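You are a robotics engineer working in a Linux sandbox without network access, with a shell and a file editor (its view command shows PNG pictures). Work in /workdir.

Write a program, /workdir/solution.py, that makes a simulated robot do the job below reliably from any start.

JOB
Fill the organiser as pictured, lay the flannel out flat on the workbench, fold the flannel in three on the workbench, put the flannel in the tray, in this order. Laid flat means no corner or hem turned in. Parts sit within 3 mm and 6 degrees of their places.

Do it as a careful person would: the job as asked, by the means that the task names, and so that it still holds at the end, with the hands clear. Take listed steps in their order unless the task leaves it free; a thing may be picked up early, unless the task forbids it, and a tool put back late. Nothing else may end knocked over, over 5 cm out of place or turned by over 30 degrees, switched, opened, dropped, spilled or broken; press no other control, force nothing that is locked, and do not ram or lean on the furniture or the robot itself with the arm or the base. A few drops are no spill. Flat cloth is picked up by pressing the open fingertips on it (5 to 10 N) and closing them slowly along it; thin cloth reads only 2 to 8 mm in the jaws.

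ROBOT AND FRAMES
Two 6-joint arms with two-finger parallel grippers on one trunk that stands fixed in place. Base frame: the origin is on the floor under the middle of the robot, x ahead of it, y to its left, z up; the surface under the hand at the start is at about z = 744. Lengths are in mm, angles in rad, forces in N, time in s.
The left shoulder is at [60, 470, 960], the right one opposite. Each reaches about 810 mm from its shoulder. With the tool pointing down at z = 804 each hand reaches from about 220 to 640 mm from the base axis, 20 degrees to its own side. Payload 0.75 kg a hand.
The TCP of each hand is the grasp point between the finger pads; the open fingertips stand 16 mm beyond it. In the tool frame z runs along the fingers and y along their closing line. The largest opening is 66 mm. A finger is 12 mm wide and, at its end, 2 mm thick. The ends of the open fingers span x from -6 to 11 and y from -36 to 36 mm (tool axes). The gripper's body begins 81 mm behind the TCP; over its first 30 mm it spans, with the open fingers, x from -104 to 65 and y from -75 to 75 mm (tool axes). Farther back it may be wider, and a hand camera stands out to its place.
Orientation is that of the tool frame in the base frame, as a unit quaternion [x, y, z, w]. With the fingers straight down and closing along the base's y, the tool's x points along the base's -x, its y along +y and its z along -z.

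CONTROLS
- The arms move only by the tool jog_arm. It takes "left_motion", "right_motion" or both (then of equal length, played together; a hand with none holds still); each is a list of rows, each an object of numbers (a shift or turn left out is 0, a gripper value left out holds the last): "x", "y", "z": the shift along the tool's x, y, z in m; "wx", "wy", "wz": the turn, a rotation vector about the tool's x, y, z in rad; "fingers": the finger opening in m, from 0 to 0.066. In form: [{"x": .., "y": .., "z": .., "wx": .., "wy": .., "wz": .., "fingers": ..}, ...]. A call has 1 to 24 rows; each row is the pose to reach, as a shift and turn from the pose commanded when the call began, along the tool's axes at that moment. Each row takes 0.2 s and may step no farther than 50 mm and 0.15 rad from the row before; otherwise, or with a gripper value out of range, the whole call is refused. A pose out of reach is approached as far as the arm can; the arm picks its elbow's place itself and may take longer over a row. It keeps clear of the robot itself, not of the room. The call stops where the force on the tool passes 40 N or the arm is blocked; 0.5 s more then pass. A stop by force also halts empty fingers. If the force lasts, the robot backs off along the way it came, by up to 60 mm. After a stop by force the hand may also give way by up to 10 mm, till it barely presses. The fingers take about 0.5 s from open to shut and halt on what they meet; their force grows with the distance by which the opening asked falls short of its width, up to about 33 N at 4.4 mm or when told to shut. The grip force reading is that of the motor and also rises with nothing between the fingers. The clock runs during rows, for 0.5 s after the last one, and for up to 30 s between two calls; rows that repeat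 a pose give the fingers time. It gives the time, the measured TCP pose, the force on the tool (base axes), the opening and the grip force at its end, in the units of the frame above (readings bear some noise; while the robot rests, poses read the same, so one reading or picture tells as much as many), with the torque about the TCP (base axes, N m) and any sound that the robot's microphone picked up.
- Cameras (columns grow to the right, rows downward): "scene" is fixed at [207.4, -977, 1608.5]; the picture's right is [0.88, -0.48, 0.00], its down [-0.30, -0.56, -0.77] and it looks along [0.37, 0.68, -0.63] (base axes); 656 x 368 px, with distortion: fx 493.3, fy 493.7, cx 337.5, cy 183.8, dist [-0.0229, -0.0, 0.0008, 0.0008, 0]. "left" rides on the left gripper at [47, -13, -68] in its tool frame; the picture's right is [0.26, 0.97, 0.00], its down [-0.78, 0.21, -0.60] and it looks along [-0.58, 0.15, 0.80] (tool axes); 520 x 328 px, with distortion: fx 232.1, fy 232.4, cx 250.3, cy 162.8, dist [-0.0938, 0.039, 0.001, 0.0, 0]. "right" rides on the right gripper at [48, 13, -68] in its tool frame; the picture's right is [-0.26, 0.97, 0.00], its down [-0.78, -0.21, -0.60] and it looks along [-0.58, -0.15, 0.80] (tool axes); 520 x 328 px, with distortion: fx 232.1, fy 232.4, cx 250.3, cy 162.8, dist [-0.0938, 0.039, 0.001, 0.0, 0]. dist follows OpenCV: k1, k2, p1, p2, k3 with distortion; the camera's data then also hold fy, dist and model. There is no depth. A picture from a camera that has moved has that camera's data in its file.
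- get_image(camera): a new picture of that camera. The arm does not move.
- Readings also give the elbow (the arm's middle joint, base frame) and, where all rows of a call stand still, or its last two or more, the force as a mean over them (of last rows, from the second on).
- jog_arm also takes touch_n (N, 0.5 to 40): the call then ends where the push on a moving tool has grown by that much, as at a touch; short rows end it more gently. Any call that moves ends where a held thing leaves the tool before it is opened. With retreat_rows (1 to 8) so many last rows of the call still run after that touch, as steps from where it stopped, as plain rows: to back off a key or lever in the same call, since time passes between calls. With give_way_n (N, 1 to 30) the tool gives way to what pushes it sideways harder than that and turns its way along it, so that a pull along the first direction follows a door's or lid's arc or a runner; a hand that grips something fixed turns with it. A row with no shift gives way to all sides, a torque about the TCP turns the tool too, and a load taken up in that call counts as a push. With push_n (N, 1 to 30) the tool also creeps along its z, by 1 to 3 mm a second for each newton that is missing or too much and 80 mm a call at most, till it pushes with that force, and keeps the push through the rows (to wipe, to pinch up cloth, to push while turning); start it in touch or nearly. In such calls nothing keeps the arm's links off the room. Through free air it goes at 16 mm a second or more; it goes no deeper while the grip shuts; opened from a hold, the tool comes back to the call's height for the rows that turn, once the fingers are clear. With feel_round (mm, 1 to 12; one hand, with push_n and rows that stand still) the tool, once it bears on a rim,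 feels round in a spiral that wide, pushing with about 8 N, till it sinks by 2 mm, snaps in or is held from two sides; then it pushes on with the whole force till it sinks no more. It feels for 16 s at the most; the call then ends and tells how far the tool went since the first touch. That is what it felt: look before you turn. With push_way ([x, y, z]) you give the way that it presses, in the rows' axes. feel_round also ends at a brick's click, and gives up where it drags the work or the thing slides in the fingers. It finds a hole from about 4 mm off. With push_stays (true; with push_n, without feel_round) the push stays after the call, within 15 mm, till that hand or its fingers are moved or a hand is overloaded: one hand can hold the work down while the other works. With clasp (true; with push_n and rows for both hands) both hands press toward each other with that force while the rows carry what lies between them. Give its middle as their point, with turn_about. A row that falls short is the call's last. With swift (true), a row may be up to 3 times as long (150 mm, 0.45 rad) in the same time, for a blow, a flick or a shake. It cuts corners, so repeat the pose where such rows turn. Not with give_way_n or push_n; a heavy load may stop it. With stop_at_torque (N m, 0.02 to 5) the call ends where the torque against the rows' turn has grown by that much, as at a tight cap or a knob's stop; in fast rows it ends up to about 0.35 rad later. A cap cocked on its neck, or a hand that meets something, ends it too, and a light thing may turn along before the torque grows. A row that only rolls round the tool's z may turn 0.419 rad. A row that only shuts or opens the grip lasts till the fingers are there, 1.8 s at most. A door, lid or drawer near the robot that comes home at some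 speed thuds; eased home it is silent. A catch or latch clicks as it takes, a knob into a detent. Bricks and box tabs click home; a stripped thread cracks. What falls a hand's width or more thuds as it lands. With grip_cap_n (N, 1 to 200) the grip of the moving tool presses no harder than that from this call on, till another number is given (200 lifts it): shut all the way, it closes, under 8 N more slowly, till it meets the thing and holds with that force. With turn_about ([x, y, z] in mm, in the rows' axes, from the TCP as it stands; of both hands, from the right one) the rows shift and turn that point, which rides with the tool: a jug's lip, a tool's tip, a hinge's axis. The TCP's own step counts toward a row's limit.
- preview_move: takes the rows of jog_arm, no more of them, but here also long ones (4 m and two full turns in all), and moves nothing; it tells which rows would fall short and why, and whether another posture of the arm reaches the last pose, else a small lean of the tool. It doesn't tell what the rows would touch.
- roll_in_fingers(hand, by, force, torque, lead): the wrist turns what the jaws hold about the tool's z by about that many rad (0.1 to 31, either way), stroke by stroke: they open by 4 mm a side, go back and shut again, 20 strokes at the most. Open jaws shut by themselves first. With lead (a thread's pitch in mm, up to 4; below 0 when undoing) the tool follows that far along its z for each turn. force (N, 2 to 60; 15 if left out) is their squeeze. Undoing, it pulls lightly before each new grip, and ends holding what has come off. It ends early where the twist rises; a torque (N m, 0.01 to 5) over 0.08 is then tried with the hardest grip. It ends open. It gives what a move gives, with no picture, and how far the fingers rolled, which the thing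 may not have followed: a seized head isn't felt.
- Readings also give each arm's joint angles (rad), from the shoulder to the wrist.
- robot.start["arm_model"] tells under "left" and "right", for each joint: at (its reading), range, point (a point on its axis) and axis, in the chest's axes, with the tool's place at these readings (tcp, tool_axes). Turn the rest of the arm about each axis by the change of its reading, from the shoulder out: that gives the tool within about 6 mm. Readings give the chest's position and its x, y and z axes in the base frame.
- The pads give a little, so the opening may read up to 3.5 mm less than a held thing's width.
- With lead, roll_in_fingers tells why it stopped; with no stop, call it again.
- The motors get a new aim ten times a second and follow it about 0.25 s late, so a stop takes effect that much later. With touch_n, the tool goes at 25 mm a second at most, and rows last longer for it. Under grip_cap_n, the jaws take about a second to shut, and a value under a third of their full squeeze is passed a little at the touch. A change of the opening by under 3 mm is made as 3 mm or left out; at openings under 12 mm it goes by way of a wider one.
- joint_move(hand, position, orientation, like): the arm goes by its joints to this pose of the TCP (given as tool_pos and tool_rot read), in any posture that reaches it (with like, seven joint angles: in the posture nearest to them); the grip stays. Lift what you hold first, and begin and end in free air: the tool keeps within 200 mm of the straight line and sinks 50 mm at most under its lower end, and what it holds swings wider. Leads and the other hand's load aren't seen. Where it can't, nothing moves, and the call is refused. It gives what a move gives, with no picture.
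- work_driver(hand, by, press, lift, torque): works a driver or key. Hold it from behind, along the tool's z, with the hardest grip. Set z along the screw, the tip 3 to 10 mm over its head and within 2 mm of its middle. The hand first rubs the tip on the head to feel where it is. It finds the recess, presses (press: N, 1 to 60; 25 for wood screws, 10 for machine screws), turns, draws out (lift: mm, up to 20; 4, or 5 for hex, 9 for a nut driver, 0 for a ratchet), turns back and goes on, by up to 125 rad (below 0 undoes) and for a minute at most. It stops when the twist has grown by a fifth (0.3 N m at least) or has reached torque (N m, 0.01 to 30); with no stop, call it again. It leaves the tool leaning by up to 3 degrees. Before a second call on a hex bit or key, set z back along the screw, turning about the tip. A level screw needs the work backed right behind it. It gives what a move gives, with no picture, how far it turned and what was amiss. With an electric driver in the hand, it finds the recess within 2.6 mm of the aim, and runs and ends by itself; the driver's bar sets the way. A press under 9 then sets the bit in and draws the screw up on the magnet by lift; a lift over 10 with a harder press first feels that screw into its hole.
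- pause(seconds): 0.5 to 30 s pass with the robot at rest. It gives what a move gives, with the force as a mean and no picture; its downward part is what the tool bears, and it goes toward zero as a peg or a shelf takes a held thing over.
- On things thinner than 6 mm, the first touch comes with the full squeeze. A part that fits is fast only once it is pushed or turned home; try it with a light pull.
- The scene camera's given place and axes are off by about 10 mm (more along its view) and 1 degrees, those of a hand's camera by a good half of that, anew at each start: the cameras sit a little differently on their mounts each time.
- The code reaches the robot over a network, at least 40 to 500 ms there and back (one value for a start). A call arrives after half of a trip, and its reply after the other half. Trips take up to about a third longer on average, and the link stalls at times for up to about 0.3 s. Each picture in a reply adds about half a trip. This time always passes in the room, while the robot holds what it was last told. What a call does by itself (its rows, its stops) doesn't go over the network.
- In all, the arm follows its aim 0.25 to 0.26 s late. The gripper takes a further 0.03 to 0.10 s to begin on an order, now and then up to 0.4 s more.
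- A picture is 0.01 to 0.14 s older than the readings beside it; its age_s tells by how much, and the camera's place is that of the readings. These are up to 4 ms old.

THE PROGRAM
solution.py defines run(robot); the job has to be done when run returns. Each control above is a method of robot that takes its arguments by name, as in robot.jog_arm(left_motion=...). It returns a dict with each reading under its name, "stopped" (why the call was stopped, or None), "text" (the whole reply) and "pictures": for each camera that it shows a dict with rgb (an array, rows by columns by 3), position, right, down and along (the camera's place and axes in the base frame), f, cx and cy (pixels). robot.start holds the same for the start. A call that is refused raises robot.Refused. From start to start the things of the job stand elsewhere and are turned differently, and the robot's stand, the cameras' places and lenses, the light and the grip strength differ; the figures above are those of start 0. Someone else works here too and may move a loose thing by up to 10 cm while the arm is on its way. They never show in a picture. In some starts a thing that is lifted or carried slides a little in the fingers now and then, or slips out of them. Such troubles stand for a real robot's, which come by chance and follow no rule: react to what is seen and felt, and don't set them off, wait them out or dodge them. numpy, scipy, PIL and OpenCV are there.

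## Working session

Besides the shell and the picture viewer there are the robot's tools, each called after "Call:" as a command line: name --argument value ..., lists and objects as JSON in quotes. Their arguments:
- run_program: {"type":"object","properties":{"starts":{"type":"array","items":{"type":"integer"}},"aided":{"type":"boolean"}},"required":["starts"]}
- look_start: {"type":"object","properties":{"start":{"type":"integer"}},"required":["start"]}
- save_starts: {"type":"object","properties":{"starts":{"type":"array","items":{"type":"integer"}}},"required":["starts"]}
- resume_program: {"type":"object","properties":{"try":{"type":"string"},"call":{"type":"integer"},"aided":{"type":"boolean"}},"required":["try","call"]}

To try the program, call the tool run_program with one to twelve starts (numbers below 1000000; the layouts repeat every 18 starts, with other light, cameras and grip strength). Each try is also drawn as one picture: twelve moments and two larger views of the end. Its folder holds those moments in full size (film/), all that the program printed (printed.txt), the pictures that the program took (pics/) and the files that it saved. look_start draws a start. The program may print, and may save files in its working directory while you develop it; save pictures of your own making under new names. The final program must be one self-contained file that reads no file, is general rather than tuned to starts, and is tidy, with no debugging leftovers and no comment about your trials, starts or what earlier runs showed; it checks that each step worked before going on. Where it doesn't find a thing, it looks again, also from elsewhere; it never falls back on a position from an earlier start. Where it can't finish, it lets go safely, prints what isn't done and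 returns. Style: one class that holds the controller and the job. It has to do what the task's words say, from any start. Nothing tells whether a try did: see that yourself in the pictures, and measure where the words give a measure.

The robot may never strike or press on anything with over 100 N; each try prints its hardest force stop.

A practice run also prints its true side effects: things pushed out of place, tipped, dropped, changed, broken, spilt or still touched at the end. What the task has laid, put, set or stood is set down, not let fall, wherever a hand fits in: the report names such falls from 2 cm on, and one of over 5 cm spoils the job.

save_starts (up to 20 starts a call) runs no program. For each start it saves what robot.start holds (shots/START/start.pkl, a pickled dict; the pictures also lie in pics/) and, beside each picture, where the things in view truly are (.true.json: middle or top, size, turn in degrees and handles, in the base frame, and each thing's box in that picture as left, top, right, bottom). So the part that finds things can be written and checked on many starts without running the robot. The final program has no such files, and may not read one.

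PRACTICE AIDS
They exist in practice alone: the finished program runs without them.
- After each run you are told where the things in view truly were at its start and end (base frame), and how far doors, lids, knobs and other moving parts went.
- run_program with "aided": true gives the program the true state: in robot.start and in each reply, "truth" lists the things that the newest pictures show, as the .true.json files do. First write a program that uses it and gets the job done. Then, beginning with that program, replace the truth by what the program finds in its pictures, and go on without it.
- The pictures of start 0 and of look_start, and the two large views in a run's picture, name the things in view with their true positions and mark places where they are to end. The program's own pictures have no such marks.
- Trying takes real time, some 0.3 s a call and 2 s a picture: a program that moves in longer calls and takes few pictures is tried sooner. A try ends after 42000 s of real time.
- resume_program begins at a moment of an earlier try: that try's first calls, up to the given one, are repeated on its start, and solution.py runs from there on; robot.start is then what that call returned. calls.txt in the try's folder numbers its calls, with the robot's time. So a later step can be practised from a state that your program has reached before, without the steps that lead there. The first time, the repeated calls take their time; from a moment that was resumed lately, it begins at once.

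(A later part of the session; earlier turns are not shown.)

```bash
cd /workdir && ls && wc -l src/* && cat build.py && cat dev.py && cat e16.py
```

```text
build.py
cv.py
cw.py
dev.py
ds.py
e1.py
e10.py
e11.py
e12.py
e13.py
e14.py
e15.py
e16.py
e2.py
e3.py
e4.py
e5.py
e6.py
e7.py
e8.py
e9.py
exp_base.py
fing.py
job.py
kin.py
lay.py
lib.py
mont.py
o.sh
o2.py
oc.sh
off.py
pics
pnp.py
pv.py
runs
shots
solution.py
src
start0
sub.py
t1.py
t10.py
t11.py
t12.py
t13.py
t14.py
t15.py
t16.py
t17.py
t18.py
t19.py
t2.py
t20.py
t21.py
t22.py
t23.py
t24.py
t25.py
t3.py
t4.py
t5.py
t6.py
t7.py
t8.py
t9.py
tab.py
tmp
    21 src/00_head.py
    23 src/05_init.py
    73 src/10_math.py
   209 src/20_arm.py
   153 src/30_pictures.py
   259 src/40_calib.py
    44 src/45_clear.py
   257 src/50_parts.py
   338 src/60_fill.py
   152 src/70_seecloth.py
   206 src/80_cloth.py
    87 src/85_tray.py
    25 src/90_run.py
  1847 total
"""build.py                 -> final solution.py
   build.py exp.py [run mark] -> dev solution (dev.py + exp.py's main(job)); with run/mark embeds the state for resume_program"""
import sys,glob,pickle,base64,zlib
body=''.join(open(f).read() for f in sorted(glob.glob('src/*.py'))).rstrip()+'\n'
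open('job.py','w').write(body)
if len(sys.argv)==1:
    open('solution.py','w').write(body+'\n\ndef run(robot):\n    FacialJob(robot).run()\n')
elif sys.argv[1]!='-':
    s=body+open('dev.py').read()+open(sys.argv[1]).read()
    if len(sys.argv)>2:
        n,st=pickle.load(open(f'runs/{sys.argv[2]}/log.pkl','rb'))['marks'][sys.argv[3]]
        n+=int(open(f'runs/{sys.argv[2]}/calls.txt').read().strip().split('\n')[-1].split()[0])-len(pickle.load(open(f'runs/{sys.argv[2]}/log.pkl','rb'))['log'])+1
        s+=f'\nSTATE={base64.b64encode(zlib.compress(pickle.dumps(st)))!r}\n'; print('resume at call',n)
    open('solution.py','w').write(s); compile(s,'s','exec')

import pickle, copy, time, traceback, base64, zlib
import re
np.set_printoptions(precision=1, suppress=True, linewidth=200)
class Rec:
    """Logs every call with a snapshot of the controller."""
    def __init__(s, robot):
        s.r = robot; s.start = robot.start; s.Refused = robot.Refused; s.log = [dict(robot.start)]; s.job = None; s.marks = {}
    def __getattr__(s, name):
        def call(**kw):
            r = getattr(s.r, name)(**kw); d = dict(r); d['call'] = (name, kw); d['cpu'] = time.process_time(); s.log.append(d)
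            if r.get('stopped'): print(f'   [call {len(s.log)-1}] STOPPED', r['stopped'])
            if name == 'jog_arm' and 'out of reach' in r['text']: print(f'   [call {len(s.log)-1}] REACH', re.search(r'\(row[^;]*;[^)]*', r['text'])[0])
            return r
        return call
class Dev(FacialJob):
    def n(s): return len(s.robot.log) - 1
    def say(s, *a): print(f'[{s.n()}]', *a)
    def mark(s, name):
        s.old_truth = s.truth()
        s.robot.marks[name] = (s.n(), copy.deepcopy({k: v for k, v in s.__dict__.items() if k not in ('robot', 'views', 'keep', 'cloth')})); s.say('MARK', name)
    def truth(s):
        D = dict(s.__dict__.get('old_truth', {}))
        for r in s.robot.log:
            for t in r.get('truth', []): D[t['name']] = t
        return D
    def true_spin(s, name):
        T = s.truth(); return T and s.wrap(T['facial organiser']['yaw'] - T[TN[name]]['yaw'])
    def st(s, t=''):
        if VERBOSE: st(s, t)
        else: t != 'led' and s.say(t, *[a.opening for a in s.arms.values() if a.opening < 60])
    def note_cloth(s):
        c = s.cloth; p, size = c.pose, c.size; f = s.truth().get('flannel'); s.keep.append((s.n(), c.outline, [v.n for v in c.views]))
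        s.say('cloth', len(c.views), round(c.share, 2), s.place_of(p), size.round(), *([(s.apply(inv(p) @ tomine(s), f['own_corners'])).round().astype(int).tolist(), f['lies_open'], round(f['top_z'] - s.bench)] if f and 'facial organiser' in s.truth() else []))
    def look(s, hand):
        v = FacialJob.look(s, hand); v.n = s.n(); return v
VERBOSE = False
STATE = None
def run(robot):
    import io, contextlib
    rec = Rec(robot)
    if STATE:
        job = Dev.__new__(Dev); job.robot = rec; job.__dict__.update(pickle.loads(zlib.decompress(base64.b64decode(STATE)))); job.views = []
    else:
        job = Dev(rec)
    job.keep = []
    with open('out.txt', 'w') as f, contextlib.redirect_stdout(f):
        try: main(job)
        except Exception: print(traceback.format_exc())
    pickle.dump(dict(log=rec.log, marks=rec.marks, keep=job.keep), open('log.pkl', 'wb'))
def st(j, t='', pic=('scene',)):
    for c in pic: j.robot.get_image(camera=c)
    f = j.truth().get('flannel', {})
    j.say(t, *[f"{h[0]} {j.apply(j.tool(h), j.TIP) - [0, 0, j.bench]} o{a.opening}" for h, a in j.arms.items() if abs(j.tool(h)[1,3])<440 or j.tool(h)[2,3]<1000], str(f.get('own_corners')).replace('.0', ''), f.get('lies_open'), f.get('top_z'))
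def tp(j, h, x, y, z, yaw, pitch=None):
    p = np.array([x, y, j.bench + z]); return j.tip_pose(p, yaw, j.least_pitch(h, p, yaw) if pitch is None else pitch)
def corners(j, off=(3, 4)): return np.array(j.truth()['flannel']['own_corners'])[:, :2] + off
def near(j, h, p, yaw, z=3):
    for d in sorted(range(-60, 61, 3), key=abs):
        y = j.wrap(yaw + d + 45 * j.SIDE[h], 180) - 45 * j.SIDE[h]; t = j.least_pitch(h, np.r_[p, j.bench + z], y)
        if t is not None and t > -40: j.say('grasp', h, p, 'yaw', round(y), 'off', d, 'pitch', t); return tp(j, h, *p, z, y, t)
def leaned(j, h, p, R, least=0):
    p = np.array(p, float) + [0, 0, j.bench]; o = j.unit(np.r_[(p - j.arms[h].shoulder[:3, 3])[:2], 0])
    for a in range(least, 90, 2):
        M = j.frame(p, Rotation.from_rotvec(np.cross(o, [0, 0, 1]) * np.radians(a)).as_matrix() @ R) @ j.frame(-j.TIP)
        if j.joints(h, M)[2] > .7: break
    if not j.reaches(h, M): j.say('limit', h, p, a, j.joints(h, M))
    return M
TN = {'cleanser': 'cleanser bottle', 'toner': 'rose toner flask', 'serum': 'serum dropper bottle', 'clay pot': 'clay mask pot', 'cup': 'mask mixing cup', 'eye balm': 'eye balm pot'}
def tomine(j):
    o = j.truth()['facial organiser']; return j.landmark('organiser') @ inv(j.frame((*o['centre'][:2], o['foot_top_z'][1]), j.turn('Z', o['yaw'] + 90)))

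def main(j):
    if STATE:
        j.see_cloth(j.lane[:3,3]); j.flannel()
    else: j.run()
```

```bash
cd /workdir && cat src/00_head.py src/05_init.py src/10_math.py src/20_arm.py
```

```text
"""Fill the facial organiser, then spread the flannel, fold it in three and put it in the tray.

Lengths are in mm and poses are 4x4 matrices in the base frame. Joint angles are in rad; other
angles are in degrees.
"""
import itertools
import re
from types import SimpleNamespace

import cv2
import numpy as np
from numpy.linalg import inv, norm
from scipy.spatial.transform import Rotation


class FacialJob:
    """The controller of both arms and the job that it does."""

    class Trouble(Exception):
        """Something that keeps the job from going on."""

    def __init__(self, robot):
        self.robot = robot
        start = robot.start
        self.bench = 744.0
        self.places, self.parts, self.sightings, self.seated = {}, {}, [], []
        self.grasp = self.front = self.lane = self.cloth = None
        self.arms = {}
        for hand in self.HANDS:
            model = start["arm_model"][hand]
            self.arms[hand] = SimpleNamespace(
                shoulder=self.frame(np.round(np.add(start["chest position"], model["point"][1]))),
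                limits=np.array(model["range"])[self.JOINTS], errors=np.zeros(17), lead=np.zeros((2, 6)),
                aim_unsure=True, drift=np.eye(4), tints=np.empty((0, 2)), cast=np.zeros(2), level=self.BENCH_LEVEL)
        self.read(start)
        for hand, arm in self.arms.items():
            arm.aim = self.aim_for(arm, arm.q, 0)
            arm.mount = inv(arm.read) @ self.given_camera(start["pictures"][hand])

    @classmethod
    def given_camera(cls, picture):
        axes = np.column_stack([picture["right"], picture["down"], picture["along"]])
        return cls.frame(picture["position"], Rotation.from_matrix(axes).as_matrix())

    # ------------------------------------------------------------------ geometry

    @staticmethod
    def frame(position=(0, 0, 0), rotation=None):
        pose = np.eye(4)
        pose[:3, 3] = position
        if rotation is not None:
            pose[:3, :3] = rotation
        return pose

    @staticmethod
    def turn(axes, *degrees):
        """The rotation by the given angles about moving axes, such as "ZY"."""
        return Rotation.from_euler(axes, degrees, degrees=True).as_matrix().reshape(3, 3)

    @classmethod
    def twist(cls, vector):
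        """The pose for a shift and a rotation vector."""
        return cls.frame(vector[:3], Rotation.from_rotvec(vector[3:]).as_matrix())

    @staticmethod
    def untwist(pose):
        return np.r_[pose[:3, 3], Rotation.from_matrix(pose[:3, :3]).as_rotvec()]

    @classmethod
    def between(cls, first, second, share):
        return first @ cls.twist(cls.untwist(inv(first) @ second) * share)

    @classmethod
    def raised(cls, pose, height):
        return cls.frame((0, 0, height)) @ pose

    @classmethod
    def downward(cls, yaw=0.0, pitch=0.0, roll=0.0):
        """A tool orientation; a pitch above zero points the fingers back under the camera."""
        return cls.turn("ZYX", yaw, pitch, roll) @ np.diag([-1.0, 1.0, -1.0])

    @staticmethod
    def apply(pose, points):
        return np.asarray(points, float) @ pose[:3, :3].T + pose[:3, 3]

    @staticmethod
    def unit(vectors):
        return vectors / np.maximum(norm(vectors, axis=-1, keepdims=True), 1e-9)

    @staticmethod
    def bearing(vector):
        return float(np.degrees(np.arctan2(vector[1], vector[0])))

    @classmethod
    def place_of(cls, pose):
        """A pose's x, y and yaw."""
        return np.r_[pose[:2, 3], cls.bearing(pose[:, 0])]

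    @staticmethod
    def wrap(degrees, period=360.0):
        return (degrees + period / 2) % period - period / 2

    @staticmethod
    def solve(misfit, start, softness, spread, rounds=3):
        """Robust Gauss-Newton. The unknowns are expected within `spread` of zero.

        Gives the unknowns and the information that the misfit holds about them.
        """
        x = np.array(start, float)
        for _ in range(rounds):
            base = misfit(x)
            slope = np.array([misfit(x + d) - base for d in np.diag(spread * 1e-3)]).T / (spread * 1e-3)
            weighted = slope.T / (1 + (base / softness) ** 2)
            information = weighted @ slope
            x -= np.linalg.solve(information + np.diag(spread ** -2.0), weighted @ base + x / spread ** 2)
        return x, information

    # ------------------------------------------------------------------ arms

    HANDS = ("left", "right")
    SIDE = {"left": 1, "right": -1}
    JOINTS = [0, 1, 3, 4, 5, 6]
    JOINT_SIGN = {"left": np.array([-1, 1, 1, -1, 1, -1]), "right": np.ones(6)}
    UPPER_ARM, ELBOW_OFFSET, FOREARM, WRIST = 300.0, 59.5, 300.0, 199.7
    LEAST_STEP = np.array([0.4, 0.6, 0.6, 1.2, 1.2, 3]) * 1e-3
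    STIFFNESS = np.array([100, 265, 227, 60, 45, 40])
    WIDE = 66.0
    HEADROOM = 125.0
    TIP = np.array([3.0, 0.0, 16.5])

    def chain(self, q):
        """The tool pose relative to the shoulder."""
        q = np.degrees(q)
        upper = self.turn("ZY", *q[:2])
        fore = self.turn("ZY", q[0], q[1] + q[2])
        tool = fore @ self.turn("ZYZ", *q[3:])
        elbow = upper @ [self.ELBOW_OFFSET, 0, self.UPPER_ARM]
        return self.frame(elbow + fore[:, 2] * self.FOREARM + tool[:, 2] * self.WRIST, tool)

    def unchain(self, pose):
        """The joint angles for a tool pose relative to the shoulder; stretched if it is too far."""
        wrist = pose[:3, 3] - self.WRIST * pose[:3, 2]
        upper, fore = np.hypot(self.ELBOW_OFFSET, self.UPPER_ARM), self.FOREARM
        crook = np.arctan2(self.ELBOW_OFFSET, self.UPPER_ARM)
        bend = np.arccos(np.clip((wrist @ wrist - upper ** 2 - fore ** 2) / (2 * upper * fore), -1, 1))
        waist = np.arctan2(wrist[1], wrist[0])
        lean = np.arctan2(norm(wrist[:2]), wrist[2]) - np.arctan2(fore * np.sin(bend), upper + fore * np.cos(bend))
        rest = self.turn("ZY", *np.degrees([waist, lean + bend])).T @ pose[:3, :3]
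        return np.array([waist, lean - crook, bend + crook, np.arctan2(rest[1, 2], rest[0, 2]),
                         np.arccos(np.clip(rest[2, 2], -1, 1)), np.arctan2(rest[2, 1], -rest[2, 0])])

    def shoulder(self, hand, errors=None):
        errors = self.arms[hand].errors if errors is None else errors
        return self.arms[hand].shoulder @ self.twist(np.r_[errors[12:17], 0])

    def mount(self, hand, errors=None):
        """The pose of the hand's camera in its tool frame."""
        errors = self.arms[hand].errors if errors is None else errors
        return self.arms[hand].mount @ self.twist(errors[6:12])

    def tool(self, hand, q=None, errors=None):
        """The calibrated tool pose for joint readings, by default the present ones."""
        arm = self.arms[hand]
        errors = arm.errors if errors is None else errors
        return self.shoulder(hand, errors) @ self.chain((arm.q if q is None else q) + errors[:6])

    def joints(self, hand, pose):
        """The joint readings at which the tool truly has this pose."""
        return self.unchain(inv(self.shoulder(hand)) @ pose) - self.arms[hand].errors[:6]

    def reaches(self, hand, pose):
        """Whether the pose lies clear of the joints' limits, of a stretched elbow or wrist and of the arm's foot."""
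        q, limits = self.joints(hand, pose), self.arms[hand].limits
        body = self.apply(pose, [(0, 0, 0), (0, 0, -self.WRIST), (-30, 0, -110)]) - self.arms[hand].shoulder[:3, 3]
        return bool(np.all(q > limits[:, 0] + 0.07) and np.all(q < limits[:, 1] - 0.07)
                    and 0.4 < q[2] < 2.62 and q[4] > 0.35 and abs(q[3]) < 1.9 and norm(body[:, :2], axis=1).min() > 150)

    def allows(self, hand, pose):
        """Whether the robot itself finds that the arm can go to a pose from above."""
        arm, rows, last = self.arms[hand], [], np.zeros(6)
        for stop in self.line(hand, self.tool(hand), self.raised(pose, 100), np.linspace(0.2, 1, 5)) + [pose]:
            move = self.untwist(inv(arm.aim) @ self.aim_for(arm, self.joints(hand, stop), 0))
            if norm(move[3:] - last[3:]) > np.pi:
                move[3:] *= 1 - 2 * np.pi / norm(move[3:])
            rows, last = rows + [self.row(move)], move
        short = re.search(r"short: row ([\d, ]+)", self.robot.preview_move(**{hand + "_motion": rows})["text"])
        return not short or str(len(rows)) not in short[1]

    def pressing(self, hand, pose, force, point=TIP):
        """The pose to go to, so that the soft joints press a point of the tool down with this force at the given pose."""
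        q = self.joints(hand, pose)
        heights = np.array([self.apply(self.tool(hand, q + step), point)[2] for step in np.eye(7, 6) * 1e-3])
        return self.tool(hand, q - (heights[:6] - heights[6]) * force / self.STIFFNESS)

    def read(self, reply):
        """Take over the readings of a reply."""
        for hand, arm in self.arms.items():
            arm.read = self.frame(reply[hand + "_tool_pos"],
                                  Rotation.from_quat(reply[hand + "_tool_rot"]).as_matrix())
            arm.posture = list(reply[hand + "_joint angles"])
            motors = np.array(arm.posture)[self.JOINTS] * self.JOINT_SIGN[hand]
            derived = self.unchain(inv(arm.shoulder) @ arm.read)
            arm.q = derived if np.abs(derived - motors).max() < 0.02 else motors
            arm.opening = reply[hand + "_opening"]
            arm.force = np.array(reply[hand + "_contact_force"], float)

    @staticmethod
    def row(move):
        return dict(zip(("x", "y", "z", "wx", "wy", "wz"), map(float, move * [1e-3, 1e-3, 1e-3, 1, 1, 1])))

    def anchor(self, hand):
        """Set the robot's commanded pose to the arm's aim, since a stop changes it by an unknown amount."""
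        arm = self.arms[hand]
        try:
            reply = self.robot.joint_move(hand=hand, position=arm.aim[:3, 3].tolist(), like=arm.posture,
                                          orientation=Rotation.from_matrix(arm.aim[:3, :3]).as_quat().tolist())
        except self.robot.Refused as e:
            self.say('anchor refused', e)
            arm.aim = self.aim_for(arm, arm.q, 0)
            return
        self.read(reply)
        arm.aim_unsure = bool(reply["stopped"])

    def send(self, aims, fingers=None, **options):
        """Play lists of aims (uncalibrated poses, by hand). Gives why it was stopped, or None."""
        for hand in aims:
            if self.arms[hand].aim_unsure:
                self.anchor(hand)
        fingers = fingers or {}
        count = len(next(iter(aims.values())))
        steps, last = [], {hand: self.arms[hand].aim for hand in aims}
        for k in range(count):
            moves = [self.untwist(inv(last[hand]) @ aims[hand][k]) for hand in aims]
            cuts = int(max(max(norm(m[:3]) / 48, norm(m[3:]) / 0.145) for m in moves)) + 1
            steps += [(k, {hand: self.between(last[hand], aims[hand][k], cut / cuts) for hand in aims})
                      for cut in range(1, cuts + 1)]
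            last = steps[-1][1]
        for first in range(0, len(steps), 24):
            batch, motions = steps[first:first + 24], {}
            for hand in aims:
                rows = motions[hand + "_motion"] = []
                for k, poses in batch:
                    rows.append(self.row(self.untwist(inv(self.arms[hand].aim) @ poses[hand])))
                    if hand in fingers:
                        opening = np.broadcast_to(fingers[hand], count)[k]
                        rows[-1]["fingers"] = float(np.clip(opening, 0, self.WIDE)) / 1000
            reply = self.robot.jog_arm(**motions, **options)
            self.read(reply)
            for hand, arm in self.arms.items():
                astray = bool(reply["stopped"]) or f"{hand} hand out of reach" in reply["text"]
                arm.aim_unsure |= astray
                if hand in aims:
                    arm.aim = self.aim_for(arm, arm.q, 0) if astray else batch[-1][1][hand]
            if reply["stopped"] or "out of reach" in reply["text"]:
                return reply["stopped"] or "out of reach"
        return None

    def aim_for(self, arm, q, way):
        """The aim that brings the joints to these readings against weight and friction, going the given ways."""
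        reach = np.sin(q[1])
        sag = np.array([0, 14.3 + 14.2 * reach, 7.3, 0, 0, 0])
        friction = np.array([2.4, 11.1 + 8.8 * reach, 7.6, 4.2, 4.4, 3.5])
        learnt = (arm.lead[0] * (1 - way) + arm.lead[1] * (1 + way)) / 2
        return arm.shoulder @ self.chain(q + (way * friction - sag) / 1000 + learnt)

    def follow(self, paths, fingers=None, free=True, **options):
        """Lead the tools through calibrated poses. What is left over after a move through free air is learnt."""
        aims, ends = {}, {}
        for hand, path in paths.items():
            arm = self.arms[hand]
            aims[hand], before, way = [], arm.q, np.zeros(6)
            for pose in path:
                q = self.joints(hand, pose)
                moves = np.abs(q - before) > self.LEAST_STEP
                way, before = np.where(moves, np.sign(q - before), way), np.where(moves, q, before)
                aims[hand].append(self.aim_for(arm, q, way))
            ends[hand] = q, way
        stopped = self.send(aims, fingers, **options)
        for hand, (q, way) in ends.items():
            arm = self.arms[hand]
            if free and not arm.aim_unsure and np.abs(q - arm.q).max() < 0.025:
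                share = np.where([way < 0, way > 0], 0.35, 0.15 * np.abs(way))
                arm.lead = np.clip(arm.lead + share * np.clip(q - arm.q, -0.015, 0.015), -0.03, 0.03)
        return stopped

    def line(self, hand, start, goal, shares):
        """Poses on a straight line, turning the way round that the wrist can go."""
        first, last = self.joints(hand, start), self.joints(hand, goal)
        return [self.frame(start[:3, 3] + (goal[:3, 3] - start[:3, 3]) * share,
                           self.tool(hand, first + (last - first) * share)[:3, :3]) for share in shares]

    def travel(self, routes, speed=180.0, fingers=None, free=True, **options):
        """Move one or both hands through equally many waypoints, easing in and out."""
        routes = {hand: [self.tool(hand)] + list(route) for hand, route in routes.items()}
        spans = []
        for hand, route in routes.items():
            q = np.array([self.joints(hand, pose) for pose in route])
            lengths = norm(np.diff([pose[:3, 3] for pose in route], axis=0), axis=1)
            spans.append(np.maximum(lengths / (speed * 0.2), np.abs(np.diff(q, axis=0)).max(1) / 0.125))
        marks = np.r_[0, np.cumsum(np.max(spans, axis=0) + 1e-6)]
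        count = int(marks[-1]) + (1 if marks[-1] < 0.5 else 2)
        pace = np.minimum(np.minimum(np.arange(count) + 1, np.arange(count)[::-1] + 0.6), 2.0)
        progress = np.interp(np.cumsum(pace) / pace.sum() * marks[-1], marks, np.arange(len(marks)))
        legs = np.minimum(progress.astype(int), len(marks) - 2)
        paths = {hand: [pose for leg in np.unique(legs)
                        for pose in self.line(hand, route[leg], route[leg + 1], progress[legs == leg] - leg)]
                 for hand, route in routes.items()}
        return self.follow(paths, fingers, free, **options)

    def move(self, hand, *route, speed=180.0, opening=None, free=True, **options):
        fingers = None if opening is None else {hand: opening}
        return self.travel({hand: route}, speed, fingers, free, **options)

    def settle(self, goals, within=1.0, point=TIP, tries=6):
        """Nudge the tools till a point on them lies over its goal; the height counts less."""
        for _ in range(tries):
            astray = {hand: [goal] for hand, goal in goals.items()
                      if norm((self.apply(goal, point) - self.apply(self.tool(hand), point)) * [1, 1, 0.4]) > within}
            if not astray or self.follow(astray):
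                break

    def grip(self, openings, rows=1, **options):
        """Move the fingers evenly to the openings while the arms hold still."""
        fingers = {hand: np.linspace(self.arms[hand].opening, opening, rows + 1)[1:]
                   for hand, opening in openings.items()}
        return self.send({hand: [self.arms[hand].aim] * rows for hand in openings}, fingers, **options)
```

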